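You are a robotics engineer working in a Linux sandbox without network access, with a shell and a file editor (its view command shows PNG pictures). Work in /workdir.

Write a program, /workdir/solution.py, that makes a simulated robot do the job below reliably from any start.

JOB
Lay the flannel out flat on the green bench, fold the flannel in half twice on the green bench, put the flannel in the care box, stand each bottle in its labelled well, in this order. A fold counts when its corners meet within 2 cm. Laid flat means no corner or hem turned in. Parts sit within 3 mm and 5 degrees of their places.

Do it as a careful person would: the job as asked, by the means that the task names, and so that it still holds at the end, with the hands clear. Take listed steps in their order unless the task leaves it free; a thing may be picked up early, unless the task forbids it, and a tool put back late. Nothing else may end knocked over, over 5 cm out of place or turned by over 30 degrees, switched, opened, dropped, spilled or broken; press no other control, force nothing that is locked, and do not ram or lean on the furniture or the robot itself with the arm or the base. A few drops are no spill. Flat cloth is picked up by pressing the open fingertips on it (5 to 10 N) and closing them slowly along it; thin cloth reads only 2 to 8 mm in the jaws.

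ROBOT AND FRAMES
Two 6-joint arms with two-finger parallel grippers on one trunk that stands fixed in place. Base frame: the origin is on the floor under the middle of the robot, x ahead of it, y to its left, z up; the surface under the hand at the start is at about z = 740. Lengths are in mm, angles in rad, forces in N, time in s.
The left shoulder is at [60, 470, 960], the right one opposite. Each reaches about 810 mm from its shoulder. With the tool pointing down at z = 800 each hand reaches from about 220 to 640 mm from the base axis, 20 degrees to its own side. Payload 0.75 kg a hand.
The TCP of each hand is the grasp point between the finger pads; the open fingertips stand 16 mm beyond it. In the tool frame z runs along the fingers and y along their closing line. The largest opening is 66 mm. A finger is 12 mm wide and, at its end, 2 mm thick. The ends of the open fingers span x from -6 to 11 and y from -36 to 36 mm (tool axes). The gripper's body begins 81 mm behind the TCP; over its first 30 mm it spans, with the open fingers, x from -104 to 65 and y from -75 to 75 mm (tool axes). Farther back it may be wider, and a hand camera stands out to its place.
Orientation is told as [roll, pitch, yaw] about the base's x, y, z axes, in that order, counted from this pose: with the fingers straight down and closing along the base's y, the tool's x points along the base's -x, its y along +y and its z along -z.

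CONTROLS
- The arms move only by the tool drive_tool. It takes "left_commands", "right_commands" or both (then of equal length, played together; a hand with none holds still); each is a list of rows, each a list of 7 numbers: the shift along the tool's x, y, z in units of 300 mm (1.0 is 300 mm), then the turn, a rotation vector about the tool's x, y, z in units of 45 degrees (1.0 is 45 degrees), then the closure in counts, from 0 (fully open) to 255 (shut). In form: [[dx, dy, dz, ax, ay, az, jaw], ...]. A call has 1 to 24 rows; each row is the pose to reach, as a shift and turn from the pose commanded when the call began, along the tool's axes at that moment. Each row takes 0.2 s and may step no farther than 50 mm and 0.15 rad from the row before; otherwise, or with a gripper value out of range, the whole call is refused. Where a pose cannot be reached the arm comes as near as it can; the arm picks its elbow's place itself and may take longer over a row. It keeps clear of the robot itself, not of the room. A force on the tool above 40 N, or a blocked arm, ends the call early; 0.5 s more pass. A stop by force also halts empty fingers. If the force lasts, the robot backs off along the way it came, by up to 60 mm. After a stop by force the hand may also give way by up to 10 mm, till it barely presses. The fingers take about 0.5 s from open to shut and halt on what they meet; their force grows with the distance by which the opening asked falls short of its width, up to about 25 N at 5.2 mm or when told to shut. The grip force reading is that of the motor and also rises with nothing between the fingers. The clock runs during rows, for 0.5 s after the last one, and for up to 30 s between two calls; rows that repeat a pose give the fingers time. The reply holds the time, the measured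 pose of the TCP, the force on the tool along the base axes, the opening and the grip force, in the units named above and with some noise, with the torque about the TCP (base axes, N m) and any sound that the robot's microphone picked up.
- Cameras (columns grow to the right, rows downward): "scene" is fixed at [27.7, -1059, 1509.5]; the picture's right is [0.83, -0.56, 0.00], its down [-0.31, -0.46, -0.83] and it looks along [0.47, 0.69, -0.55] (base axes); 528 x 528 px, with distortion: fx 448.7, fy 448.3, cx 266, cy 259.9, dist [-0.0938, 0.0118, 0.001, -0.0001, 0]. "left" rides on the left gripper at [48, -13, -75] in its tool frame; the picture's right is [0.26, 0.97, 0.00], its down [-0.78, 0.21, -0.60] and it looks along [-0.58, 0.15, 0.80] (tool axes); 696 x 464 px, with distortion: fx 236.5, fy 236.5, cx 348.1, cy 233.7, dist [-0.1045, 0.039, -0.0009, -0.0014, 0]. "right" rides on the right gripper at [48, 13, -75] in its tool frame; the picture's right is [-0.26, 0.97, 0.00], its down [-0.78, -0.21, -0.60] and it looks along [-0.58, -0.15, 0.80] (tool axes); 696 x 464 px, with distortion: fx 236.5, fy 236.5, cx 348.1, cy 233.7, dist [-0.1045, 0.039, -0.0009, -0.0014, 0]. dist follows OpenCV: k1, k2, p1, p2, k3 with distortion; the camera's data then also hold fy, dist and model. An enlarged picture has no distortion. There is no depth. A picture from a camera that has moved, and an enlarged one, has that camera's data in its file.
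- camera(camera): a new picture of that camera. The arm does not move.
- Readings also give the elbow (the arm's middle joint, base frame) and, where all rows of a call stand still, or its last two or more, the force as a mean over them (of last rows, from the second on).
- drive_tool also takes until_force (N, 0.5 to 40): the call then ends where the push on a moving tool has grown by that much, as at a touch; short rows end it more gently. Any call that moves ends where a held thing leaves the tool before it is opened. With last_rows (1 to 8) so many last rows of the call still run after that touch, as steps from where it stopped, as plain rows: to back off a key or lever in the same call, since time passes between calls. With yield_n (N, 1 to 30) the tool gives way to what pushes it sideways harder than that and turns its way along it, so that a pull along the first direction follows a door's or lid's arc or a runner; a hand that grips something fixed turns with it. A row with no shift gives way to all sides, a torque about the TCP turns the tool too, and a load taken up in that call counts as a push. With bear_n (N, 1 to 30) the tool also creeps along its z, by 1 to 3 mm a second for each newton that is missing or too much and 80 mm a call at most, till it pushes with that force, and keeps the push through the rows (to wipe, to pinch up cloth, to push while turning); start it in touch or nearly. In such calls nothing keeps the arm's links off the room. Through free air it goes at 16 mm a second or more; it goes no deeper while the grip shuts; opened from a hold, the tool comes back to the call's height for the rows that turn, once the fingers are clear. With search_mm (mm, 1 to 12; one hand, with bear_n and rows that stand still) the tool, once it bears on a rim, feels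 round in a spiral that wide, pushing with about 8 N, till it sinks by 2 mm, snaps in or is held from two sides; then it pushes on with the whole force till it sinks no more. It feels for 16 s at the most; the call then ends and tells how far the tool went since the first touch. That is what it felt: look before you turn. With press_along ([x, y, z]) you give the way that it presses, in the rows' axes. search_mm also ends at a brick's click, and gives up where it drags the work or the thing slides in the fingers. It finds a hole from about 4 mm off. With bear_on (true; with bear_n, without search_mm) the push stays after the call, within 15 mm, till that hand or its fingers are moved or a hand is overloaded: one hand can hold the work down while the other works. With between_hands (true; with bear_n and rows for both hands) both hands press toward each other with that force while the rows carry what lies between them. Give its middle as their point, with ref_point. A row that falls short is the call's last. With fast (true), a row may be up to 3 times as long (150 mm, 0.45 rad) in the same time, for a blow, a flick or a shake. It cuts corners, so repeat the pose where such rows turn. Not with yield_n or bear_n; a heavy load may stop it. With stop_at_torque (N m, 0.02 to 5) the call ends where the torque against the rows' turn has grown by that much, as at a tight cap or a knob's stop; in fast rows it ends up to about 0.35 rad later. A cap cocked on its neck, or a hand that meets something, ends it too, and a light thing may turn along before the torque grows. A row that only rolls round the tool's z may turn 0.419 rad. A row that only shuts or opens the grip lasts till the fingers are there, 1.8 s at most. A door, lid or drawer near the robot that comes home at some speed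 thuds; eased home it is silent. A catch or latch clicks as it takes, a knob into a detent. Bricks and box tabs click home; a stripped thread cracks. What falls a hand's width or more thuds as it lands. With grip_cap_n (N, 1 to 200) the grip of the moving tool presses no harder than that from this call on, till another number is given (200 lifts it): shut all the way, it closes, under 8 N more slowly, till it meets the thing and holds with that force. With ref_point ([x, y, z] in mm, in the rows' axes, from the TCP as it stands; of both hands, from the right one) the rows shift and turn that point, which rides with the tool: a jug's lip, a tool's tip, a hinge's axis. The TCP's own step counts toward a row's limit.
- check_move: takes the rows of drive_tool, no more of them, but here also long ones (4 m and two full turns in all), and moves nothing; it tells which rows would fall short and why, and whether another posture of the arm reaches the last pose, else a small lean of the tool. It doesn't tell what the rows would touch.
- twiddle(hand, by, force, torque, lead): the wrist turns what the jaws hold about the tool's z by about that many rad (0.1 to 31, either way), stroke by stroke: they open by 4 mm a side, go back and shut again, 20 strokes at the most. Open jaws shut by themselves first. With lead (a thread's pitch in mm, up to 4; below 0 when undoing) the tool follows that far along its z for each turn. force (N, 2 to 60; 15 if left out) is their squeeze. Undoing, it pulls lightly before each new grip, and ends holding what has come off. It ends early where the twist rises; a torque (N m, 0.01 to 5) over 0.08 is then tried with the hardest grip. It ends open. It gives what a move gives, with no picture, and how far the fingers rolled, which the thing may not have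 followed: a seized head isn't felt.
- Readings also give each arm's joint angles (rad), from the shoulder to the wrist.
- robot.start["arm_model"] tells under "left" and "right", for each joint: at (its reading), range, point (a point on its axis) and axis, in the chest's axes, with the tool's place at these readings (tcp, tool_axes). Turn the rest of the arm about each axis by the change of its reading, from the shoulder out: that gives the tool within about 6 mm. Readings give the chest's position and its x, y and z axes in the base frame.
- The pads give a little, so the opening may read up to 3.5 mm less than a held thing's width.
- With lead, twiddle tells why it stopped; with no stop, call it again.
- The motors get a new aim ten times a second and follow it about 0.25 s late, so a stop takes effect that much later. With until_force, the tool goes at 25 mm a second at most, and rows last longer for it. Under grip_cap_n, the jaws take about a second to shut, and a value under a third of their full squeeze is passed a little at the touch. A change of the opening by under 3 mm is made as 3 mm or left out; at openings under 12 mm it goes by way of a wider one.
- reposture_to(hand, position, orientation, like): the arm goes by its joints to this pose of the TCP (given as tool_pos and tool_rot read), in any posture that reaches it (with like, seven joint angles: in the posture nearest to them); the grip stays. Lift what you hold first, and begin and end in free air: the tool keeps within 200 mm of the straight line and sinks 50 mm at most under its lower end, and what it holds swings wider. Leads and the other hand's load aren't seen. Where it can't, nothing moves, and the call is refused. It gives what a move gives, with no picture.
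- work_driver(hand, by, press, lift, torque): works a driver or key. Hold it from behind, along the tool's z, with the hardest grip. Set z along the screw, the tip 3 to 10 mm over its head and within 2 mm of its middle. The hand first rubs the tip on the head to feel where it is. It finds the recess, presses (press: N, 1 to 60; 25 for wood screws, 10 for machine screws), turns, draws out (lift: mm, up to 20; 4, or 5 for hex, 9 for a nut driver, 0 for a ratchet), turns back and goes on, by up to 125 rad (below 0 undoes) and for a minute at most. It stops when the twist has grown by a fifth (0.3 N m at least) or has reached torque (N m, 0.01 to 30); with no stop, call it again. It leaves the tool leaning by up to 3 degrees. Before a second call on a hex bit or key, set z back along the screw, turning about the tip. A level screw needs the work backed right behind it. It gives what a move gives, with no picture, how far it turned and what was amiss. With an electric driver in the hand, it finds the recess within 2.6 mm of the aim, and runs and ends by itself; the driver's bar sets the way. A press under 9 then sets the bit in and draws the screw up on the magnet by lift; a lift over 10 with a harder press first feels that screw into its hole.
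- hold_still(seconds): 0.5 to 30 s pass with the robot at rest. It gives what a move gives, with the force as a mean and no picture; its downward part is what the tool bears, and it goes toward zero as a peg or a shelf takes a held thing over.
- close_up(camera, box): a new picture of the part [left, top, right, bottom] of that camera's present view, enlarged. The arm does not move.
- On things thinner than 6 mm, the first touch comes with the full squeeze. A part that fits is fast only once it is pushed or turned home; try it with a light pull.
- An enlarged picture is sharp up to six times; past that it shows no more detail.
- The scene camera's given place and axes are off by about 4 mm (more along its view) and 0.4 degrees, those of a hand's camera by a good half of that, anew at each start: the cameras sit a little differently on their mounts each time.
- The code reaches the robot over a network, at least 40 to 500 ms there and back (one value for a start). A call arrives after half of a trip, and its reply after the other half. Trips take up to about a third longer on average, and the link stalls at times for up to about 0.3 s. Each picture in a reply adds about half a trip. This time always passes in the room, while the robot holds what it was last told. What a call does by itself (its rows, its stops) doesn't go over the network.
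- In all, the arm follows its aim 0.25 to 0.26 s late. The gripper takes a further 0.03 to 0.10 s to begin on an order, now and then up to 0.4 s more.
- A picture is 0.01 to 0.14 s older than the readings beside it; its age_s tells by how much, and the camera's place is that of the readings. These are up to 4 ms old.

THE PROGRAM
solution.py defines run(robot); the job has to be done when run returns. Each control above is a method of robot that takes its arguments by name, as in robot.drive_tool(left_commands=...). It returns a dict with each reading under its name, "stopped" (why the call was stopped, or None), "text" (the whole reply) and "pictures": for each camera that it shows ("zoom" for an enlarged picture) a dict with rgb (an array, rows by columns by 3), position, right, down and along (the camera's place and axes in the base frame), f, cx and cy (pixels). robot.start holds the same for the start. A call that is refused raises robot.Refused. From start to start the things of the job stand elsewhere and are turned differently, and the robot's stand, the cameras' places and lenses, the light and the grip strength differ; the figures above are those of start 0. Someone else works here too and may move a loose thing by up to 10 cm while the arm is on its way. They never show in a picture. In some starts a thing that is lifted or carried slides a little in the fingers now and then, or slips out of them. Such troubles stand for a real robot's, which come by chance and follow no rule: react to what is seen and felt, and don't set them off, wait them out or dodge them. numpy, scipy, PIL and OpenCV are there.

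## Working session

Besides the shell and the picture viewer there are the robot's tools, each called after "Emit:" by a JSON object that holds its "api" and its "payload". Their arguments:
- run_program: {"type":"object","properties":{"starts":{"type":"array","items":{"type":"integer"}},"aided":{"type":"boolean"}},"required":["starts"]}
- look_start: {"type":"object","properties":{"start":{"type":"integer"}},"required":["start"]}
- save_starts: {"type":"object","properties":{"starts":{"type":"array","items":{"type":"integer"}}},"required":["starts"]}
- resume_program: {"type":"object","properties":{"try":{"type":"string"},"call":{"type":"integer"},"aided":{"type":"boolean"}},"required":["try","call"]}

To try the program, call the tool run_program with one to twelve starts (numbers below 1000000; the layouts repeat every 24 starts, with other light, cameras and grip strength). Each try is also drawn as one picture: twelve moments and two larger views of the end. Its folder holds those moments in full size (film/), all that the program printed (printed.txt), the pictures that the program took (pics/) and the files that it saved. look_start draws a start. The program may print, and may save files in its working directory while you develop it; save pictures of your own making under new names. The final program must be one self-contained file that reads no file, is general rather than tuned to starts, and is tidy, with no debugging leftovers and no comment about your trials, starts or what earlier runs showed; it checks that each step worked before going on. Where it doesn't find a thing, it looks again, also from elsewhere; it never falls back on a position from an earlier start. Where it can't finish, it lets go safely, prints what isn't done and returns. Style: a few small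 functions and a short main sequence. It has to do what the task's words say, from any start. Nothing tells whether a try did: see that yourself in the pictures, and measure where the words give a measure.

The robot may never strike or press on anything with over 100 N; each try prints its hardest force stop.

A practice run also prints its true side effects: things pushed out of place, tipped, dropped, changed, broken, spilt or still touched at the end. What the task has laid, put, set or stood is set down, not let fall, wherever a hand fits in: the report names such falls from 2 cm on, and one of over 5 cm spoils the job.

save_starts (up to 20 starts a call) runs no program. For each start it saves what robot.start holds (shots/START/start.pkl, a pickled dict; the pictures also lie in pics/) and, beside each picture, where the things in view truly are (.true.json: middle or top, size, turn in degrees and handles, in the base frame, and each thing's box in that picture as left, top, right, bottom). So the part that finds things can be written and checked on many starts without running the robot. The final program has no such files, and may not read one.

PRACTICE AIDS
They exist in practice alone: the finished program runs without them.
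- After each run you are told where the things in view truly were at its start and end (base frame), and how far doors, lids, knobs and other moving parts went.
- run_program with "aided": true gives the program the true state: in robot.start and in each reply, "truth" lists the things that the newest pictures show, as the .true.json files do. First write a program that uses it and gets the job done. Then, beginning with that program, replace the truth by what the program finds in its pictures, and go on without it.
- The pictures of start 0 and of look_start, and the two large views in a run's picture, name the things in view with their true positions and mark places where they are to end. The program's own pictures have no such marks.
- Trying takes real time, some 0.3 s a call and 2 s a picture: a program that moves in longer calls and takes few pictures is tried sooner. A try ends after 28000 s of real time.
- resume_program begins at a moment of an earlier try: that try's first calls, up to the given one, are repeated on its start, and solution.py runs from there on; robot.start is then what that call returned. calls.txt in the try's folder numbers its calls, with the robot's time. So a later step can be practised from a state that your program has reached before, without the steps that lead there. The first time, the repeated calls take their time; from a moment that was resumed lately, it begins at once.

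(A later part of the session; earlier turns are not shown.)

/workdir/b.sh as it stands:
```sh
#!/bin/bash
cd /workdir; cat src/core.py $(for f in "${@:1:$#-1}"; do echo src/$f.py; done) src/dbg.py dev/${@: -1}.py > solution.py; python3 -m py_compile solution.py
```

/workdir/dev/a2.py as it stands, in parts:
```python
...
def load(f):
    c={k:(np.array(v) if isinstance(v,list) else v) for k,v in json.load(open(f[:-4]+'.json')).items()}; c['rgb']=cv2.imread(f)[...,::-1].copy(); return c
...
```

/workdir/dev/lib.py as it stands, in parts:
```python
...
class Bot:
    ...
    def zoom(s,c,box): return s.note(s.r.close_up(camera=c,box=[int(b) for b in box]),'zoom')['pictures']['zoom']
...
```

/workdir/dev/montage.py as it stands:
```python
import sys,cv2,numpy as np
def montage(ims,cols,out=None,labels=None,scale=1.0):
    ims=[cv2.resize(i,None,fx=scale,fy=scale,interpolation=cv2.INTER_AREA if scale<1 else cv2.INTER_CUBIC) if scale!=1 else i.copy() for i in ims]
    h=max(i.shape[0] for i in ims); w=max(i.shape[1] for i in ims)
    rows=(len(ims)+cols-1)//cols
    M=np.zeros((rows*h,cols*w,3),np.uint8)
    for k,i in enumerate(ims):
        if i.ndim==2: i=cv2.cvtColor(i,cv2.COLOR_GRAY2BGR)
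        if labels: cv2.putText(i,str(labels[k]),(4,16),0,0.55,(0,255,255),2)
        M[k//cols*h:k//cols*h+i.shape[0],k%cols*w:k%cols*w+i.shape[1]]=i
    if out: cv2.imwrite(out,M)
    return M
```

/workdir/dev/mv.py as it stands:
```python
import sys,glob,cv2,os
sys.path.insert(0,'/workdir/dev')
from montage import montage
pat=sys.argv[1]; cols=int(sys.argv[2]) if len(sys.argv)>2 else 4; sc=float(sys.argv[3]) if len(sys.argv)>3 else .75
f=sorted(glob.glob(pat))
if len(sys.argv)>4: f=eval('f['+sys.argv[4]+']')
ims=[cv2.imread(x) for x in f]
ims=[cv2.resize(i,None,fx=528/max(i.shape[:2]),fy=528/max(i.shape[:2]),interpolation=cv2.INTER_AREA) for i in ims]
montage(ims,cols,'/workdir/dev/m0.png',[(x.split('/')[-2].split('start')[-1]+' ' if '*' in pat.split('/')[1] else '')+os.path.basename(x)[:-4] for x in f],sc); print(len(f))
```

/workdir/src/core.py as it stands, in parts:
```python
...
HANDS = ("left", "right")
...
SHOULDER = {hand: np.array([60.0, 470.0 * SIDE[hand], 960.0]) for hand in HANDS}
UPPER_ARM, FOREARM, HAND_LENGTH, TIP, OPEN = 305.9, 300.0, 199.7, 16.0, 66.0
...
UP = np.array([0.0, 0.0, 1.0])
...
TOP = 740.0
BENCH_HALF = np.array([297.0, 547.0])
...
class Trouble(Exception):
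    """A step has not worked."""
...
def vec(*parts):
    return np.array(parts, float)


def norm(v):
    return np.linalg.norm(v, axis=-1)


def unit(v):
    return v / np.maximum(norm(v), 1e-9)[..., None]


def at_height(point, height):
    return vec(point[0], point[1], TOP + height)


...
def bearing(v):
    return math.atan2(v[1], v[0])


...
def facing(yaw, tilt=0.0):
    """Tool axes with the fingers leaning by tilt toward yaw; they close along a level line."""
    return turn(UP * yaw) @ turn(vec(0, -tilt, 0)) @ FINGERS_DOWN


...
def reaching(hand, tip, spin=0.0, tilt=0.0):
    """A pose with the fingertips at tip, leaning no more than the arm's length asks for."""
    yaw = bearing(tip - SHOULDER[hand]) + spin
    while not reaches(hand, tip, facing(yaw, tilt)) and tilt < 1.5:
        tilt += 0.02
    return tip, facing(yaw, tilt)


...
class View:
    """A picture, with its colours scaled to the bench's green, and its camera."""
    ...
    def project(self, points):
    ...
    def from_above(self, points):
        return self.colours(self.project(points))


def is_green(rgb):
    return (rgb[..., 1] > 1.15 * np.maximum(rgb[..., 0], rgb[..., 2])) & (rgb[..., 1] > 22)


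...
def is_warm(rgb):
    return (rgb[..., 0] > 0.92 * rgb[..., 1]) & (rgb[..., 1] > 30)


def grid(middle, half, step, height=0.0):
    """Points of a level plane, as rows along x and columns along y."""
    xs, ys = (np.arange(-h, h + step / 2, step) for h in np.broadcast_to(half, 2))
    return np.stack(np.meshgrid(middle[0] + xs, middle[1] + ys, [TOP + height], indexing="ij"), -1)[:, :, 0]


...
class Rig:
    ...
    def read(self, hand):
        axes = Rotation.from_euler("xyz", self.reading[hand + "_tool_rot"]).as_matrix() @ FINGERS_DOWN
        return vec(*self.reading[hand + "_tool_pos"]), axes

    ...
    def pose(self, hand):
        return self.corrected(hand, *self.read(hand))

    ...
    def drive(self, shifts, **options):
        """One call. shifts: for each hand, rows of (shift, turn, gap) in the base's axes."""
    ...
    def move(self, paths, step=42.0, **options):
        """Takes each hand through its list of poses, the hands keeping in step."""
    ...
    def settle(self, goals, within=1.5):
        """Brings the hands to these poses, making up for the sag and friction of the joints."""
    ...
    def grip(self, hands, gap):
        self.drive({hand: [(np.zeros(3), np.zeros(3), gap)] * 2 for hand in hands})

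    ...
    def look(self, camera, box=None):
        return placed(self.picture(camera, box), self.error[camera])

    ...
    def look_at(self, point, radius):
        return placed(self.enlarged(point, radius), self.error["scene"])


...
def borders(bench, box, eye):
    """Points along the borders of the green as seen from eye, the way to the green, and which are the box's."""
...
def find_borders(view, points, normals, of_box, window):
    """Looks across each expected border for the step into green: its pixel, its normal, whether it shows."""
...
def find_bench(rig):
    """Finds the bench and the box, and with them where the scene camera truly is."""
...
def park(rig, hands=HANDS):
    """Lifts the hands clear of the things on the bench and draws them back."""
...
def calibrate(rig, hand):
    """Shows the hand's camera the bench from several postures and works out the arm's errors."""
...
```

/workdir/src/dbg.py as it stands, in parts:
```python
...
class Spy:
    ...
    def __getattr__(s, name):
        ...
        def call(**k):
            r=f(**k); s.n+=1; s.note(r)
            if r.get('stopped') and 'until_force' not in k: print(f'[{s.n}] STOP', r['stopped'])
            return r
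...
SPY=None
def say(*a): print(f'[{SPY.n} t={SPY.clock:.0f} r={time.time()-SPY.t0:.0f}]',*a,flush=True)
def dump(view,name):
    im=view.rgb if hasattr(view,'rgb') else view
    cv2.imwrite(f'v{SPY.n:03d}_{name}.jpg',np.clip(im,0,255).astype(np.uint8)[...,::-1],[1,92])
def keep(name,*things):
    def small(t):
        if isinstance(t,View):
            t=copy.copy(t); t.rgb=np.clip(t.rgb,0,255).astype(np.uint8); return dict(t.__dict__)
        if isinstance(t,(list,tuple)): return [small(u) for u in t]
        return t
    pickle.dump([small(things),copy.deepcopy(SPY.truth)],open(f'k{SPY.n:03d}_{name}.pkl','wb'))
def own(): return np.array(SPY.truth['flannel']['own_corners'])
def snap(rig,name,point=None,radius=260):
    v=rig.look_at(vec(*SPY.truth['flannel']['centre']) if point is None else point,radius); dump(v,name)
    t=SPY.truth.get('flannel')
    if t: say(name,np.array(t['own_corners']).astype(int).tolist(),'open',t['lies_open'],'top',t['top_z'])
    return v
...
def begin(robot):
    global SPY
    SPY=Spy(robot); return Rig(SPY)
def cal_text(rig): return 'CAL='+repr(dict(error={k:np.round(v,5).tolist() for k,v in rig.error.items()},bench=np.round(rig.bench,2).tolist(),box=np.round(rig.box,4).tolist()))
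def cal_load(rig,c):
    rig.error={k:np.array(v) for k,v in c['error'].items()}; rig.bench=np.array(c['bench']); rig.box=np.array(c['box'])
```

```bash
cd /workdir; cat > dev/off.py <<'E'
import sys,glob,json,pickle,os
sys.path.insert(0,'/workdir/dev')
from montage import montage
def use(*names):
    src=''.join(open(f'/workdir/src/{n}.py').read() for n in names); return compile(src,'src','exec')
exec(use('core'))
np.set_printoptions(precision=1, suppress=True, linewidth=220)
def pic(f):
    c=json.load(open(f[:-4]+'.json')); c['rgb']=cv2.imread(f)[...,::-1].copy(); return c
def view(f,camera='scene'):
    v=View(pic(f),np.ones(3)); v.camera=camera; return v
def bgr(v): return np.ascontiguousarray(np.clip(v.rgb if hasattr(v,'rgb') else v,0,255).astype(np.uint8)[...,::-1])
def unkeep(f):
    def big(t):
        if isinstance(t,dict) and 'rgb' in t:
            v=View.__new__(View); v.__dict__.update(t); v.rgb=v.rgb.astype(np.float32); return v
        if isinstance(t,list): return [big(u) for u in t]
        return t
    a,b=pickle.load(open(f,'rb')); return big(a),b
def dots(im,uv,col=(0,0,255),r=2):
    for u in np.reshape(uv,(-1,2)): cv2.circle(im,tuple(np.round(u).astype(int).tolist()),r,col,-1)
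    return im
M0='/workdir/dev/m0.png'
E
python3 - <<'E'
exec(open('/workdir/dev/off.py').read())
ims=[]
for s,b in ((4,(498,-80)),(8,(498,-80))):
  for f in sorted(glob.glob(f'runs/007_start{s}/pics/*zoom.png')):
    v=view(f); o=borders(vec(*b),vec(b[0]-130,b[1]-264,0),v.position); px,ac,ok=find_borders(v,*o,12)
    im=bgr(v); dots(im,v.project(o[0]),(255,255,0),1); dots(im,px[ok]); ims.append(im)
    print(v.gain*100, v.from_above(np.array([[[100,0,833],[100,-200,833],[100,200,833],[800,0,800.]]])))
montage(ims,4,M0,scale=0.8)
E
```

```text
[113.3 131.3 132.9] [[[  0.    0.    0. ]
  [  0.    0.    0. ]
  [  0.    0.    0. ]
  [191.2 187.6 144.4]]]
[112.1 129.6 130.7] [[[ 58.4  61.   57.8]
  [  0.    0.    0. ]
  [ 51.5  53.4  50.2]
  [189.1 186.9 145.5]]]
[116.4 128.5 127.1] [[[ 0.   0.   0. ]
  [ 0.   0.   0. ]
  [ 0.   0.   0. ]
  [52.9 49.5 36.6]]]
[105.8 116.5 113.8] [[[41.9 42.8 42.1]
  [47.1 48.  46.2]
  [34.3 33.9 32.1]
  [49.4 47.6 37.3]]]
```

View /workdir/dev/m0.png

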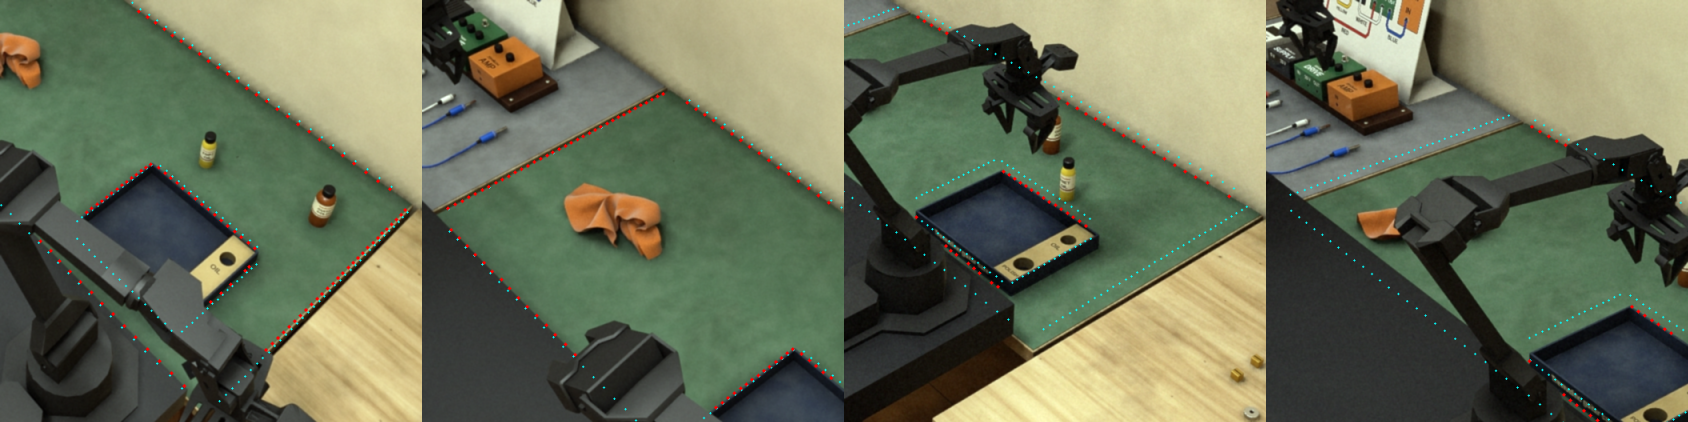

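```bash
cd /workdir; python3 - <<'E'
s=open('src/core.py').read()
s=s.replace("return (rgb[..., 0] > 0.92 * rgb[..., 1]) & (rgb[..., 1] > 30)","return (rgb[..., 0] > 0.92 * rgb[..., 1]) & (rgb[..., 0] > 1.15 * rgb[..., 2]) & (rgb[..., 1] > 30)\n\n\ndef is_orange(rgb):\n    return (rgb[..., 0] > 1.25 * rgb[..., 1]) & (rgb[..., 0] > 1.6 * rgb[..., 2]) & (rgb[..., 0] > 30)")
open('src/core.py','w').write(s)
s=open('src/dbg.py').read()
s=s.replace("def say(*a): print(f'[{SPY.n} t={SPY.clock:.0f} r={time.time()-SPY.t0:.0f}]',*a,flush=True)","def say(*a):\n    with open('log.txt','a') as f: print(f'[{SPY.n} t={SPY.clock:.0f} r={time.time()-SPY.t0:.0f}]',*a,file=f)")
s=s.replace("print(f'[{s.n}] STOP', r['stopped'])","say('STOP', r['stopped'])")
s+='''def state(rig,h,tag):
    r=rig.reading; say(tag,h,'tip',rig.tip(h),'tilt %.0f'%np.degrees(np.arccos(-rig.pose(h)[1][2,2])),'gap',r[h+'_finger_gap'],'F',r[h+'_ft_force'])
def setup(robot):
    rig=begin(robot); park(rig); find_bench(rig)
    for h in HANDS: calibrate(rig,h)
    say(cal_text(rig)); return rig
'''
open('src/dbg.py','w').write(s)
E
cat > src/cloth.py <<'E'


# ---------------------------------------------------------------- seeing the flannel

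class Sheet:
    """The flannel's shape on the bench, as several views show it together."""
    CELL = 1.5

    def __init__(self, rig, views):
        self.points = grid(rig.bench, BENCH_HALF - 3, self.CELL, 1)
        pictures = [view.from_above(self.points) for view in views]
        green = np.any([is_green(rgb) for rgb in pictures], 0)
        orange = np.any([is_orange(rgb) for rgb in pictures], 0) & ~green
        orange = cv2.morphologyEx(orange.astype(np.uint8), cv2.MORPH_CLOSE, np.ones((3, 3)))
        contours = cv2.findContours(orange, cv2.RETR_EXTERNAL, cv2.CHAIN_APPROX_NONE)[0]
        contour = max(contours, key=cv2.contourArea, default=None)
        if contour is None or cv2.contourArea(contour) * self.CELL ** 2 < 1500:
            raise Trouble("the flannel is not to be seen")
        self.mask = cv2.drawContours(np.zeros_like(orange), [contour], 0, 1, -1) > 0
        self.area = self.mask.sum() * self.CELL ** 2
        self.inside = self.points[self.mask]
        self.middle = self.inside.mean(0)
        cells = contour[:, 0, 1], contour[:, 0, 0]
        self.outline = self.points[cells]
        self.clear = cv2.dilate(green.astype(np.uint8), np.ones((9, 9)))[cells] > 0

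    def farthest(self, origin):
        return self.outline[norm((self.outline - origin)[:, :2]).argmax()]

    def nearest(self, point):
        return self.outline[norm((self.outline - point)[:, :2]).argmin()]

    def inset(self, point, depth):
        """The place that lies so far inside from a point of the outline."""
        around = self.inside[norm(self.inside - point) < 35]
        return point + depth * unit(around.mean(0) - point)


def watching(hand, point):
    """A pose well above the bench from which the hand's camera sees around this point."""
    way = (point - SHOULDER[hand]) * [1, 1, 0]
    reach = max(norm(way) - 270, 240)
    tilt = math.atan2(norm(way) - reach, 330) - 0.04
    return at_height(SHOULDER[hand] + reach * unit(way), 330), facing(bearing(way), tilt)


def survey(rig, hands, point, radius=330):
    """The flannel as the scene camera and these empty hands see it."""
    rise(rig, hands)
    rig.move({hand: [watching(hand, point)] for hand in hands})
    rig.grip(hands, OPEN)
    views = [rig.look(hand) for hand in hands] + [rig.look_at(point, radius)]
    keep('survey', views)
    return Sheet(rig, views)


# ---------------------------------------------------------------- handling the flannel

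def rise(rig, hands, height=130):
    low = {hand: rig.pose(hand) for hand in hands if rig.tip(hand)[2] < TOP + height - 20}
    if low:
        rig.move({hand: [(tip + (TOP + height - tip[2]) * unit(UP - 0.5 * axes[:, 2]), axes)]
                  for hand, (tip, axes) in low.items()})


def aim(rig, hand, guess, choose, spin=0.0):
    """Hovers over a guessed place till choose(sheet), judged from there, stays put."""
    for _ in range(4):
        tip, axes = reaching(hand, at_height(guess, 0), spin)
        rig.move({hand: [(tip + 120 * unit(UP - axes[:, 2]), axes)]})
        rig.grip([hand], OPEN)
        view = rig.look(hand)
        keep('aim', [view])
        old, guess = guess, choose(Sheet(rig, [view]))
        if norm((guess - old)[:2]) < 25:
            return guess
    raise Trouble("the place to pinch is not to be found")


def pinch(rig, hand, point, spin=0.0, gap=28.0, press=6.0):
    """Presses the open fingertips on the cloth and closes them slowly along it."""
    tip, axes = reaching(hand, at_height(point, 0), spin)
    rig.gap[hand] = gap
    rig.move({hand: [(tip + 60 * UP, axes), (tip + 18 * UP, axes)]})
    rig.settle({hand: (tip + 14 * UP, axes)})
    gaps = [gap] * 11 + [*np.linspace(gap, 0, 9)] + [0.0] * 2
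    rig.drive({hand: [(np.zeros(3), np.zeros(3), g) for g in gaps]},
              bear_n=press, press_along=(-UP @ rig.read(hand)[1]).tolist())
    state(rig, hand, f'pinch at {point[:2]}')


def let_go(rig, hands, gap=30.0):
    rig.drive({hand: [(np.zeros(3), np.zeros(3), g) for g in np.linspace(4, gap, 5)] for hand in hands})
    rise(rig, hands)


def trail(rig, hand, start, way):
    """Lets the flannel hang from one hand over start, then draws it out on the bench along way."""
    here = rig.tip(hand)
    rig.move({hand: [reaching(hand, p) for p in (at_height(here, 120), at_height(start - 30 * way, 440))]}, step=30)
    rig.robot.hold_still(seconds=2)
    snap(rig, 'hang', at_height(start, 220), 280)
    rig.move({hand: [reaching(hand, at_height(start + along * way, height))
                     for along, height in ((40, 385), (240, 200), (430, 40))]}, step=24)
E
cat > dev/e5.py <<'E'
def run(robot):
    rig=setup(robot)
    try:
        start=vec(rig.bench[0]*.5+170,rig.bench[1]*.7+30,TOP); way=vec(0,1,0)
        sheet=survey(rig,HANDS,start+200*way)
        origin=sheet.middle
        for k in range(4):
            tip=sheet.farthest(origin); origin=tip+150*unit(origin-tip)
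            p=aim(rig,'left',tip,lambda s:s.inset(s.farthest(origin),18))
            say('corner dists',norm((own()-p)[:,:2]))
            pinch(rig,'left',p)
            trail(rig,'left',start,way); origin=rig.tip('left'); state(rig,'left','trailed')
            sheet=survey(rig,['right'],start+120*way); snap(rig,'kite')
            say('length %.0f'%norm(sheet.farthest(origin)-origin),'tail',sheet.farthest(origin),'corner dists',norm((own()-sheet.farthest(origin))[:,:2]),'held',norm(own()-origin))
            let_go(rig,['left']); park(rig,['right'])
    except Trouble as t: say('TROUBLE',t)
E
./b.sh cloth e5
```

```text
(no output)
```

Emit:
{"api": "run_program", "payload": {"starts": [0,4,9,14,2,19], "aided": true}}

```text
start 0: the program ran to its end; ended at 221 s after 145 calls; force stops 0; side effects: none; picture: runs/008_start0/film.png
truly, at the start (base frame, mm): flannel middle [448.0, 121.0, 763.0], its own corners [[504.0, 111.0, 741.0], [465.0, 24.0, 741.0], [409.0, 71.0, 741.0], [458.0, 191.0, 766.0]], 17% lying open; green bench top [498.0, -180.0, 740.0], turned -90.0 degrees; care box top [368.0, -444.0, 744.0], turned -90.0 degrees; polish bottle middle [713.0, -410.0, 791.0], turned 87.0 degrees; oil bottle middle [665.0, -357.0, 785.0], turned 58.0 degrees; care box middle [368.0, -470.0, 756.0], turned -90.0 degrees
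truly, at the end (base frame, mm): flannel middle [432.0, 146.0, 753.0], its own corners [[402.0, 170.0, 743.0], [494.0, -42.0, 741.0], [406.0, 170.0, 741.0], [425.0, 337.0, 765.0]], 44% lying open; green bench top [498.0, -180.0, 740.0], turned -90.0 degrees; care box top [368.0, -444.0, 744.0], turned -90.0 degrees; polish bottle middle [713.0, -410.0, 791.0], turned 87.0 degrees; oil bottle middle [665.0, -357.0, 785.0], turned 58.0 degrees; blue plug middle [416.0, 490.0, 747.0], turned -90.0 degrees; blue lead middle [299.0, 550.0, 743.0]; care box middle [368.0, -470.0, 756.0], turned -90.0 degrees

start 4: the program ran to its end; ended at 132 s after 91 calls; force stops 0; side effects: ck flannel is still touched; picture: runs/008_start4/film.png
truly, at the start (base frame, mm): flannel middle [460.0, 199.0, 765.0], its own corners [[501.0, 184.0, 741.0], [438.0, 103.0, 741.0], [414.0, 166.0, 742.0], [473.0, 348.0, 742.0]], 24% lying open; green bench top [498.0, -80.0, 740.0], turned -90.0 degrees; care box top [368.0, -344.0, 744.0], turned -90.0 degrees; polish bottle middle [630.0, -526.0, 791.0], turned 46.0 degrees; oil bottle middle [573.0, -292.0, 785.0], turned -140.0 degrees; care box middle [368.0, -370.0, 756.0], turned -90.0 degrees
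truly, at the end (base frame, mm): flannel middle [399.0, 286.0, 751.0], its own corners [[473.0, 243.0, 764.0], [395.0, 368.0, 760.0], [377.0, 193.0, 741.0], [379.0, 124.0, 741.0]], 36% lying open; green bench top [498.0, -80.0, 740.0], turned -90.0 degrees; care box top [368.0, -344.0, 744.0], turned -90.0 degrees; polish bottle middle [630.0, -526.0, 791.0], turned 46.0 degrees; oil bottle middle [573.0, -292.0, 785.0], turned -140.0 degrees; saddle middle [408.0, -880.0, 747.0], turned -95.0 degrees; height wheel middle [363.0, -945.0, 744.0], turned -90.0 degrees

start 9: the program ran to its end; ended at 163 s after 121 calls; force stops 0; side effects: ck flannel is still touched; picture: runs/008_start9/film.png
truly, at the start (base frame, mm): flannel middle [495.0, 362.0, 763.0], its own corners [[532.0, 371.0, 741.0], [522.0, 273.0, 741.0], [460.0, 315.0, 741.0], [452.0, 494.0, 742.0]], 25% lying open; green bench top [598.0, 20.0, 740.0], turned -90.0 degrees; care box top [468.0, -244.0, 744.0], turned -90.0 degrees; polish bottle middle [709.0, -231.0, 791.0], turned 159.0 degrees; oil bottle middle [734.0, -336.0, 785.0], turned 10.0 degrees; saddle middle [508.0, -780.0, 747.0], turned -95.0 degrees; height wheel middle [463.0, -845.0, 744.0], turned -90.0 degrees; saddle middle [558.0, -780.0, 747.0], turned -91.0 degrees; tailpiece middle [573.0, -835.0, 747.0], turned -92.0 degrees; saddle middle [608.0, -780.0, 747.0], turned -87.0 degrees; bridge bar middle [573.0, -895.0, 745.0], turned -88.0 degrees; saddle middle [658.0, -780.0, 747.0], turned -83.0 degrees
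truly, at the end (base frame, mm): flannel middle [501.0, 285.0, 749.0], its own corners [[425.0, 292.0, 741.0], [538.0, 156.0, 741.0], [527.0, 226.0, 747.0], [477.0, 472.0, 761.0]], 44% lying open; green bench top [598.0, 20.0, 740.0], turned -90.0 degrees; care box top [468.0, -244.0, 744.0], turned -90.0 degrees; polish bottle middle [709.0, -231.0, 791.0], turned 159.0 degrees; oil bottle middle [734.0, -336.0, 785.0], turned 10.0 degrees; care box middle [468.0, -270.0, 756.0], turned -90.0 degrees

start 14: the program ran to its end; ended at 155 s after 88 calls; force stops 0; side effects: ck flannel is still touched; picture: runs/008_start14/film.png
truly, at the start (base frame, mm): flannel middle [449.0, 288.0, 760.0], its own corners [[500.0, 277.0, 741.0], [446.0, 199.0, 741.0], [367.0, 279.0, 749.0], [436.0, 430.0, 741.0]], 23% lying open; green bench top [548.0, 20.0, 740.0], turned -90.0 degrees; care box top [418.0, -244.0, 744.0], turned -90.0 degrees; polish bottle middle [581.0, -433.0, 791.0], turned -155.0 degrees; oil bottle middle [648.0, -292.0, 785.0], turned 88.0 degrees; saddle middle [458.0, -780.0, 747.0], turned -95.0 degrees; height wheel middle [413.0, -845.0, 744.0], turned -90.0 degrees; saddle middle [508.0, -780.0, 747.0], turned -91.0 degrees; tailpiece middle [523.0, -835.0, 747.0], turned -92.0 degrees; saddle middle [558.0, -780.0, 747.0], turned -87.0 degrees; bridge bar middle [523.0, -895.0, 745.0], turned -88.0 degrees; saddle middle [608.0, -780.0, 747.0], turned -83.0 degrees
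truly, at the end (base frame, mm): flannel middle [419.0, 329.0, 752.0], its own corners [[382.0, 320.0, 741.0], [426.0, 444.0, 757.0], [408.0, 233.0, 749.0], [360.0, 216.0, 764.0]], 30% lying open; green bench top [548.0, 20.0, 740.0], turned -90.0 degrees; care box top [418.0, -244.0, 744.0], turned -90.0 degrees; polish bottle middle [581.0, -433.0, 791.0], turned -155.0 degrees; oil bottle middle [648.0, -292.0, 785.0], turned 88.0 degrees; care box middle [418.0, -270.0, 756.0], turned -90.0 degrees; saddle middle [458.0, -780.0, 747.0], turned -95.0 degrees

start 2: the program ran to its end; ended at 253 s after 146 calls; force stops 0; side effects: none; picture: runs/008_start2/film.png
truly, at the start (base frame, mm): flannel middle [394.0, 102.0, 763.0], its own corners [[455.0, 103.0, 741.0], [478.0, 40.0, 763.0], [357.0, 38.0, 741.0], [364.0, 232.0, 741.0]], 24% lying open; green bench top [498.0, -130.0, 740.0], turned -90.0 degrees; care box top [368.0, -394.0, 744.0], turned -90.0 degrees; polish bottle middle [616.0, -368.0, 791.0], turned 53.0 degrees; oil bottle middle [696.0, -484.0, 785.0], turned -8.0 degrees; care box middle [368.0, -420.0, 756.0], turned -90.0 degrees
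truly, at the end (base frame, mm): flannel middle [413.0, 205.0, 748.0], its own corners [[447.0, 17.0, 741.0], [401.0, 188.0, 750.0], [488.0, 365.0, 741.0], [459.0, 204.0, 741.0]], 38% lying open; green bench top [498.0, -130.0, 740.0], turned -90.0 degrees; care box top [368.0, -394.0, 744.0], turned -90.0 degrees; polish bottle middle [616.0, -368.0, 791.0], turned 53.0 degrees; oil bottle middle [696.0, -484.0, 785.0], turned -8.0 degrees; blue plug middle [416.0, 540.0, 747.0], turned -90.0 degrees; blue lead middle [299.0, 600.0, 743.0]; care box middle [368.0, -420.0, 756.0], turned -90.0 degrees; blue plug middle [416.0, 660.0, 747.0], turned -90.0 degrees; white plug middle [410.0, 709.0, 746.0], turned -90.0 degrees

start 19: the program ran to its end; ended at 255 s after 145 calls; force stops 0; side effects: none; picture: runs/008_start19/film.png
truly, at the start (base frame, mm): flannel middle [453.0, 261.0, 764.0], its own corners [[490.0, 243.0, 741.0], [412.0, 181.0, 741.0], [406.0, 224.0, 741.0], [419.0, 387.0, 769.0]], 22% lying open; green bench top [548.0, -30.0, 740.0], turned -90.0 degrees; care box top [418.0, -294.0, 744.0], turned -90.0 degrees; polish bottle middle [687.0, -327.0, 791.0], turned 180.0 degrees; oil bottle middle [577.0, -341.0, 785.0], turned -72.0 degrees; saddle middle [458.0, -830.0, 747.0], turned -95.0 degrees; height wheel middle [413.0, -895.0, 744.0], turned -90.0 degrees; saddle middle [508.0, -830.0, 747.0], turned -91.0 degrees; tailpiece middle [523.0, -885.0, 747.0], turned -92.0 degrees; saddle middle [558.0, -830.0, 747.0], turned -87.0 degrees; bridge bar middle [523.0, -945.0, 745.0], turned -88.0 degrees; saddle middle [608.0, -830.0, 747.0], turned -83.0 degrees
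truly, at the end (base frame, mm): flannel middle [474.0, 245.0, 752.0], its own corners [[392.0, 215.0, 749.0], [453.0, 435.0, 751.0], [426.0, 156.0, 757.0], [537.0, 132.0, 741.0]], 35% lying open; green bench top [548.0, -30.0, 740.0], turned -90.0 degrees; care box top [418.0, -294.0, 744.0], turned -90.0 degrees; polish bottle middle [687.0, -327.0, 791.0], turned 180.0 degrees; oil bottle middle [577.0, -341.0, 785.0], turned -72.0 degrees; blue plug middle [466.0, 640.0, 747.0], turned -90.0 degrees; blue lead middle [349.0, 700.0, 743.0]; care box middle [418.0, -320.0, 756.0], turned -90.0 degrees
```

```bash
cd /workdir; for s in 0 4 9 14 2 19; do echo == $s; grep -E "pinch|length|TROUBLE|STOP|trailed|fit scene" runs/008_start$s/log.txt | cut -c1-170; done; python3 dev/mv.py "runs/008_start*/v*kite.jpg" 5 0.62
```

```text
== 0
[5 t=3 r=6] fit scene [ 497.5 -181.7  367.4 -445.3    0. ] rest 0.15
[66 t=89 r=103] pinch at [419.8 202.8] left tip [420.8 200.9 742.9] tilt 1 gap 2.8 F [-1.9, 0.9, 9.0]
[71 t=103 r=144] trailed left tip [423.9 323.1 781.3] tilt 2 gap 2.8 F [0.9, -1.3, 3.6]
[76 t=106 r=153] length 336 tail [527.5   6.3 741. ] corner dists [240.6   7.7 175.2 307.9] held [103.8 338.3 249.3  47.4]
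[88 t=126 r=178] pinch at [524.7  16.8] left tip [531.1   8.9 745.1] tilt 21 gap 9.4 F [8.6, -8.2, 9.6]
[93 t=139 r=204] trailed left tip [423.8 321.9 789.7] tilt 2 gap 2.8 F [1.6, -0.5, 3.4]
[98 t=142 r=212] length 309 tail [434.5  16.8 741. ] corner dists [115.8 286.4  88.3   3.1] held [211.2  23.9 220.7 310.8]
[110 t=162 r=232] pinch at [435.1  33.2] left tip [439.7  29.5 742.2] tilt 1 gap 0.0 F [6.6, -8.4, 11.2]
[115 t=176 r=241] trailed left tip [425.9 323.7 784.4] tilt 2 gap 0.0 F [0.9, -0.4, 3.2]
[120 t=178 r=245] length 314 tail [424.   12.3 741. ] corner dists [111.3 299.8  89.1   1.3] held [217.4  13.  226.6 315.7]
[132 t=199 r=263] pinch at [428.6  29.3] left tip [429.2  25.  742. ] tilt 1 gap 1.8 F [1.4, -2.6, 9.2]
[137 t=212 r=291] trailed left tip [424.  322.6 783. ] tilt 2 gap 1.8 F [1.4, -1.2, 3.4]
[142 t=215 r=299] length 373 tail [493.  -41.7 741. ] corner dists [230.4   1.  228.9 358.6] held [159.3 373.6 159.3  15.7]
== 4
[5 t=4 r=6] fit scene [ 495.5  -73.8  367.3 -339.3    0. ] rest 0.12
[69 t=93 r=103] pinch at [466.8 124.5] left tip [471.  124.4 743.4] tilt 1 gap 3.4 F [-8.7, 7.1, 9.9]
[74 t=107 r=142] trailed left tip [425.3 401.8 784.2] tilt 1 gap 3.3 F [2.9, -1.2, 3.4]
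[79 t=109 r=150] length 289 tail [366.5 121.7 741. ] corner dists [164.9 265.6  74.5   7.9] held [166.2  36.7 216.1 296.3]
[91 t=132 r=171] STOP stopped in row 18 (left hand): the held thing left the tool; the commanded pose is now the measured one
[91 t=132 r=171] TROUBLE stopped in row 18 (left hand): the held thing left the tool; the commanded pose is now the measured one
== 9
[5 t=4 r=6] fit scene [ 596.1   16.6  467.3 -247.2    0. ] rest 0.13
[69 t=85 r=96] pinch at [559.6 286.3] left tip [565.9 285.2 743.9] tilt 1 gap 2.8 F [-4.2, 2.1, 9.1]
[74 t=99 r=137] trailed left tip [474.3 465.1 782.9] tilt 1 gap 2.6 F [1.9, 0.5, 3.2]
[79 t=101 r=145] length 300 tail [431.1 171.6 741. ] corner dists [ 51.6 283.  131.    1. ] held [248.5  16.2 169.7 299.1]
[99 t=126 r=173] pinch at [433.4 190.7] left tip [438.9 187.9 743.1] tilt 1 gap 1.2 F [-3.6, 3.0, 9.3]
[104 t=140 r=202] trailed left tip [476.1 462.9 784.5] tilt 1 gap 1.1 F [1.5, 0.6, 3.4]
[109 t=143 r=211] length 342 tail [521.1 126.6 741. ] corner dists [197.4  36.6 109.5 328.7] held [177.1 313.1 235.1  20.4]
[121 t=163 r=234] STOP stopped in row 18 (left hand): the held thing left the tool; the commanded pose is now the measured one
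[121 t=163 r=234] TROUBLE stopped in row 18 (left hand): the held thing left the tool; the commanded pose is now the measured one
== 14
[5 t=5 r=6] fit scene [ 541.9   21.4  414.7 -242.6    0. ] rest 0.16
[69 t=116 r=124] pinch at [468.9 205.8] left tip [473.7 206.7 744.4] tilt 1 gap 6.8 F [-4.9, 3.1, 10.1]
[74 t=130 r=160] trailed left tip [448.9 469.1 782.5] tilt 1 gap 4.3 F [1.4, -0.7, 4.2]
[79 t=133 r=171] length 296 tail [367.9 186.9 741. ] corner dists [144.  284.4  73.6  29. ] held [159.   18.8 227.5 283.4]
[88 t=155 r=198] STOP stopped in row 18 (left hand): the held thing left the tool; the commanded pose is now the measured one
[88 t=155 r=198] TROUBLE stopped in row 18 (left hand): the held thing left the tool; the commanded pose is now the measured one
== 2
[5 t=3 r=6] fit scene [ 494.6 -130.8  363.6 -394.4   -0. ] rest 0.16
[66 t=100 r=105] pinch at [460.7  40.8] left tip [459.2  36.5 742.4] tilt 2 gap 3.0 F [-10.9, 10.8, 8.3]
[71 t=115 r=140] trailed left tip [422.9 356.5 790.1] tilt 3 gap 2.7 F [2.0, -0.3, 3.9]
[76 t=117 r=150] length 303 tail [373.1  61.7 741. ] corner dists [ 90.7 300.3  33.2   7.4] held [218.   22.1 270.5 304.5]
[92 t=148 r=189] pinch at [294.9 112.8] left tip [299.3 112.2 743.8] tilt 0 gap 2.4 F [-1.9, 5.3, 9.1]
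[97 t=163 r=230] trailed left tip [422.3 360.8 782.9] tilt 1 gap 2.4 F [2.5, -1.1, 4.5]
[102 t=166 r=240] length 333 tail [467.6  33.2 741. ] corner dists [  4.2 173.  327.7 179.2] held [337.2 174.   79.3 158.3]
[114 t=190 r=265] pinch at [465.3  46.7] left tip [467.6  44.9 741.9] tilt 2 gap 0.0 F [5.8, -5.2, 10.2]
[119 t=205 r=276] trailed left tip [422.1 354.  789.8] tilt 3 gap 0.0 F [2.1, -0.7, 4.4]
[124 t=208 r=281] length 335 tail [454.1  24.2 741. ] corner dists [  3.2 174.4 342.5 184.9] held [338.  170.5  82.7 157. ]
[133 t=228 r=298] pinch at [453.1  39.1] left tip [459.6  42.3 742. ] tilt 1 gap 0.0 F [11.5, -10.7, 11.2]
[138 t=242 r=309] trailed left tip [424.3 355.5 790.7] tilt 3 gap 0.0 F [1.9, -2.1, 4.0]
[143 t=245 r=314] length 340 tail [446.6  19.7 741. ] corner dists [  2.7 174.4 347.8 184.7] held [342.9 173.9  81.3 163.1]
== 19
[5 t=3 r=5] fit scene [ 551.   -35.6  421.4 -299.9    0. ] rest 0.16
[72 t=106 r=126] pinch at [447.1 180.9] left tip [453.6 181.  743.7] tilt 1 gap 4.2 F [2.5, 0.3, 9.5]
[77 t=120 r=162] trailed left tip [451.7 431.2 783.7] tilt 1 gap 4.0 F [1.0, -0.1, 3.5]
[82 t=123 r=171] length 261 tail [506.  179.4 741. ] corner dists [171.2 257.6 158.    8.8] held [210.   45.3 108.4 256.1]
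[91 t=144 r=195] pinch at [502.2 197.4] left tip [504.8 197.  741.5] tilt 1 gap 0.0 F [-1.8, 0.8, 10.1]
[96 t=159 r=205] trailed left tip [449.3 428.7 782. ] tilt 1 gap 0.0 F [0.8, 0.0, 3.6]
[101 t=163 r=210] length 265 tail [500.  171.9 741. ] corner dists [168.3 267.8 160.7   6.4] held [208.   60.1 107.  261.8]
[113 t=188 r=232] pinch at [499.  189.9] left tip [505.8 188.8 741.6] tilt 1 gap 2.3 F [-3.7, 3.0, 9.7]
[118 t=203 r=262] trailed left tip [451.7 428.9 785. ] tilt 1 gap 2.3 F [0.4, -0.9, 4.3]
[123 t=207 r=274] length 377 tail [375.5  62.4 741. ] corner dists [223.7   4.4 183.2 366.9] held [165.  373.9 197.7  13.9]
[132 t=229 r=294] pinch at [382.2  79.7] left tip [384.   77.2 741.1] tilt 1 gap 2.1 F [-1.7, 1.1, 9.1]
[137 t=243 r=323] trailed left tip [450.8 424.8 783.4] tilt 1 gap 1.3 F [0.7, -0.1, 3.6]
[142 t=247 r=336] length 342 tail [563.  104.4 741. ] corner dists [203.7 338.6 145.5  37.9] held [220.6  10.5 271.1 308.1]
16
```

View /workdir/dev/m0.png

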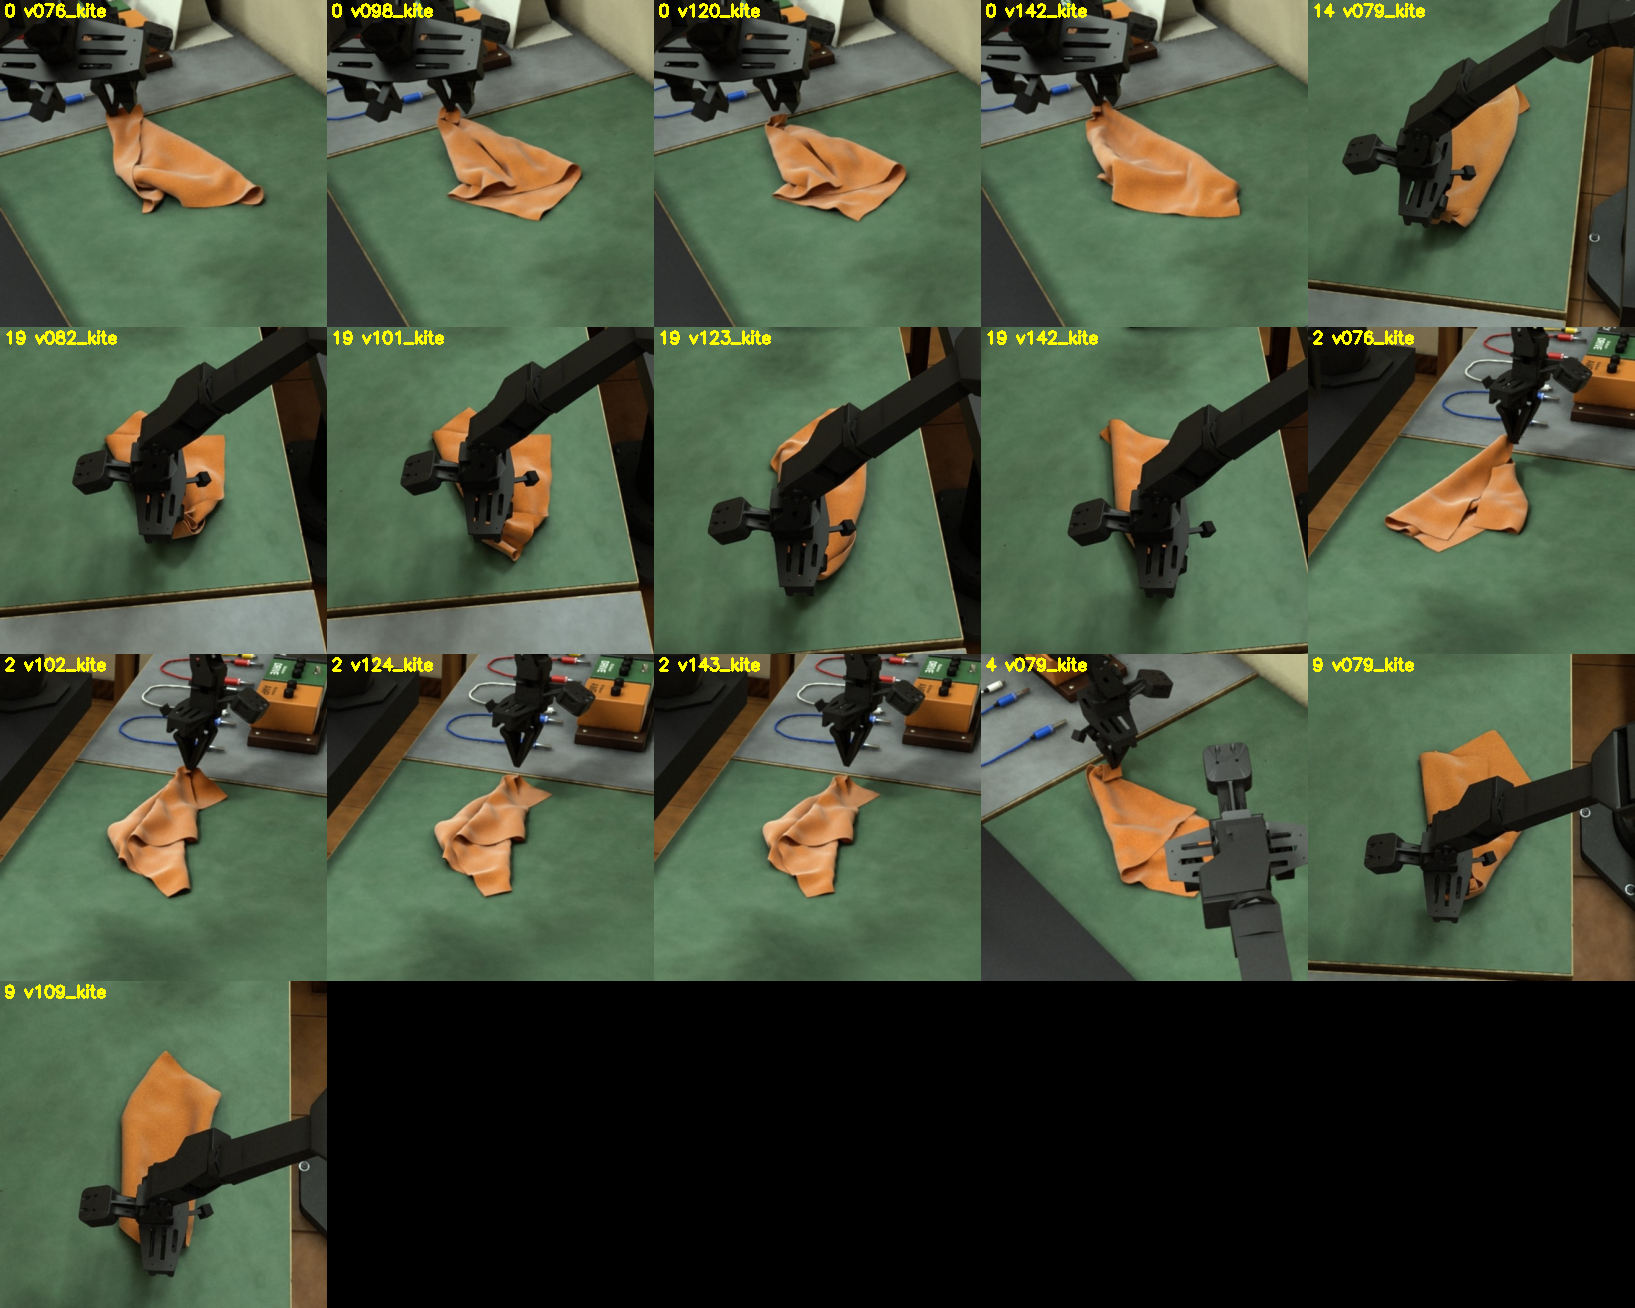

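```bash
cd /workdir; for s in 0 4 9 14 2 19; do echo == $s; grep -E "hang|corner dists \[" runs/008_start$s/log.txt | grep -v length | cut -c1-170; done; python3 dev/mv.py "runs/008_start*/v*hang.jpg" 6 0.5 "0:12"
```

```text
== 0
[63 t=76 r=71] corner dists [124.6 184.5 132.3  40. ]
[69 t=96 r=126] hang [[361, -110, 981], [476, -161, 828], [369, -117, 913], [402, -146, 1195]] open 0.13 top 1195.0
[82 t=115 r=160] corner dists [229.9  16.  168.3 297.8]
[91 t=132 r=191] hang [[382, -102, 884], [407, -143, 1152], [430, -149, 895], [446, -75, 764]] open 0.14 top 1162.0
[104 t=150 r=219] corner dists [101.8 283.   72.   18.5]
[113 t=169 r=238] hang [[381, 115, 743], [431, 312, 782], [440, 100, 751], [424, 11, 741]] open 0.39 top 785.0
[126 t=188 r=252] corner dists [ 98.1 282.7  71.7  18.8]
[135 t=206 r=276] hang [[379, -98, 923], [484, -153, 783], [386, -88, 893], [422, -141, 1156]] open 0.17 top 1176.0
== 4
[63 t=82 r=76] corner dists [ 68.7  35.9  67.1 223.6]
[72 t=100 r=123] hang [[476, -83, 979], [402, -50, 1140], [429, -14, 908], [406, -3, 815]] open 0.12 top 1183.0
[85 t=121 r=159] corner dists [148.6 230.1  56.4  25.4]
== 9
[63 t=74 r=70] corner dists [ 89.1  39.9 103.6 233.9]
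[72 t=92 r=117] hang [[474, 23, 888], [453, 7, 1154], [433, -28, 972], [504, 51, 808]] open 0.16 top 1180.0
[94 t=117 r=161] corner dists [ 32.5 263.1 112.1  18.7]
[102 t=133 r=189] hang [[448, -46, 929], [509, 68, 786], [442, 33, 890], [473, 3, 1158]] open 0.16 top 1184.0
[115 t=153 r=217] corner dists [181.9  31.1  97.  345.3]
== 14
[63 t=98 r=83] corner dists [ 77.7  23.9 125.5 226.6]
[72 t=123 r=144] hang [[388, 30, 951], [429, 25, 1151], [434, 41, 912], [400, -19, 815]] open 0.13 top 1185.0
[85 t=146 r=183] corner dists [141.2 270.1  67.5  38.8]
== 2
[63 t=86 r=78] corner dists [ 62.5  17.4 103.7 214.3]
[69 t=107 r=123] hang [[395, -146, 909], [427, -84, 1173], [455, -109, 870], [409, -12, 764]] open 0.17 top 1173.0
[88 t=139 r=173] corner dists [120.3 301.2  91.3 100.7]
[95 t=156 r=211] hang [[385, -113, 796], [431, -136, 873], [384, -141, 1176], [458, -98, 967]] open 0.1 top 1187.0
[108 t=178 r=249] corner dists [ 17.7 159.8 319.2 165.6]
[117 t=197 r=272] hang [[454, 21, 742], [400, 190, 749], [488, 365, 741], [457, 209, 741]] open 0.38 top 771.0
[130 t=219 r=288] corner dists [ 18.1 160.  327.8 170. ]
[136 t=235 r=305] hang [[447, 17, 741], [401, 188, 750], [488, 365, 741], [459, 204, 741]] open 0.38 top 770.0
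== 19
[66 t=90 r=81] corner dists [ 75.5  35.1  59.5 208. ]
[75 t=113 r=145] hang [[382, 11, 935], [404, -11, 1145], [422, -8, 985], [476, -30, 861]] open 0.14 top 1176.0
[88 t=135 r=180] corner dists [160.8 248.4 140.   15. ]
[94 t=152 r=201] hang [[351, 250, 741], [392, 417, 768], [448, 324, 760], [494, 174, 741]] open 0.4 top 789.0
[107 t=176 r=220] corner dists [159.7 262.2 144.4  16.7]
[116 t=195 r=247] hang [[474, 28, 910], [419, -57, 778], [456, 30, 893], [439, -29, 1159]] open 0.14 top 1180.0
[129 t=220 r=284] corner dists [204.9  16.5 165.6 359.8]
[135 t=236 r=307] hang [[411, 17, 922], [450, -30, 1169], [425, -47, 874], [507, -50, 775]] open 0.15 top 1183.0
12
```

View /workdir/dev/m0.png

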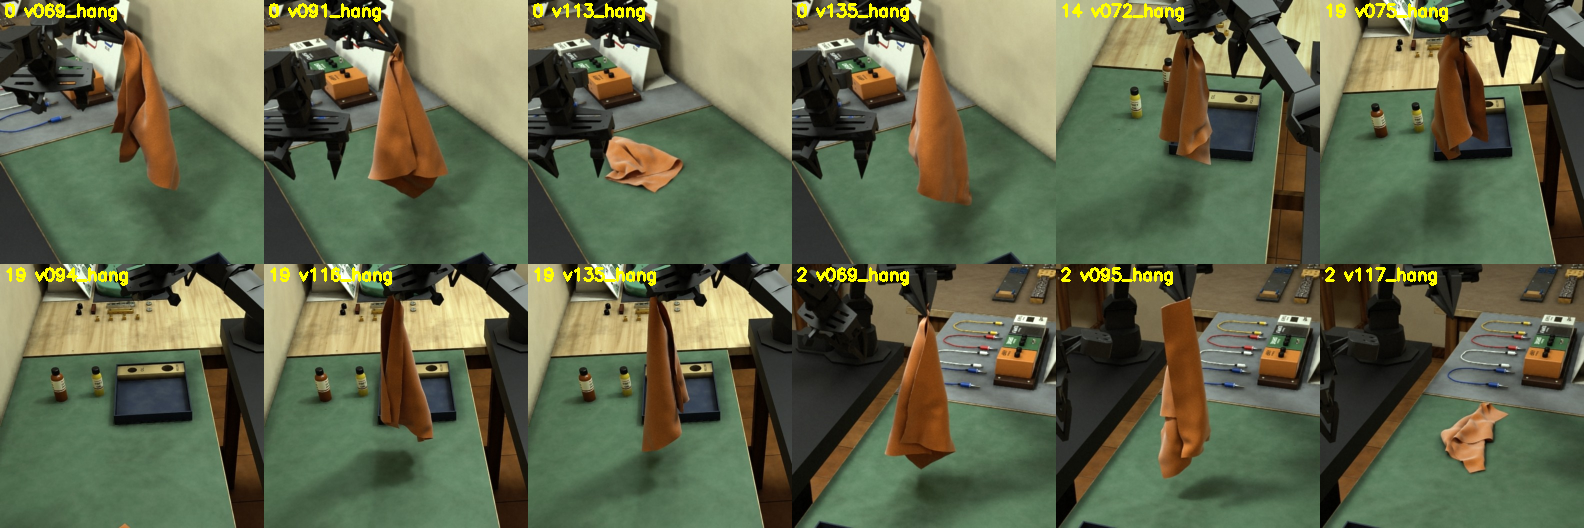

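```bash
cd /workdir; sed -n '120,136p' runs/008_start2/calls.txt | cut -c1-150; cat > dev/cal.py <<'E'
import sys,re
print([l[l.index('CAL='):] for l in open(sys.argv[1]+'/log.txt') if 'CAL=' in l][0])
E
cat > dev/e6.py <<'E'
def run(robot):
    rig=begin(robot); cal_load(rig,CAL); h='left'
    rig.grip([h],30); rise(rig,[h])
    snap(rig,'a',vec(450,60,TOP),100)
    c=min(own(),key=lambda c:c[1])
    p=aim(rig,h,c,lambda s:s.inset(s.farthest(vec(425,360,0)),18))
    tip,axes=reaching(h,at_height(p,0)); gap=28; rig.gap[h]=gap
    rig.move({h:[(tip+60*UP,axes),(tip+18*UP,axes)]}); rig.settle({h:(tip+14*UP,axes)}); state(rig,h,f'hover {p}')
    def shot(n):
        state(rig,h,n); dump(rig.look(h,[248,100,448,233]),n)
    shot('hover')
    for gaps in ([28]*11,[25,22],[19,16],[13,10],[7,4],[0,0]):
        try: rig.drive({h:[(np.zeros(3),np.zeros(3),g) for g in gaps]},bear_n=6,press_along=(-UP@rig.read(h)[1]).tolist())
        except Trouble: pass
        shot('g%d'%gaps[-1])
    rig.move({h:[(tip+40*UP,axes)]}); shot('up')
E
python3 dev/cal.py runs/008_start2 >> dev/e6.py; ./b.sh cloth e6
```

```text
120 206.8 s drive_tool
121 208.0 s drive_tool
122 208.3 s camera
123 208.8 s close_up
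124 209.4 s close_up
125 211.6 s drive_tool
126 212.8 s drive_tool
127 215.0 s drive_tool
128 217.5 s drive_tool
129 218.9 s drive_tool
130 219.2 s camera
131 221.1 s drive_tool
132 222.3 s drive_tool
133 227.8 s drive_tool
134 231.8 s drive_tool
135 234.6 s hold_still
136 234.9 s close_up
```

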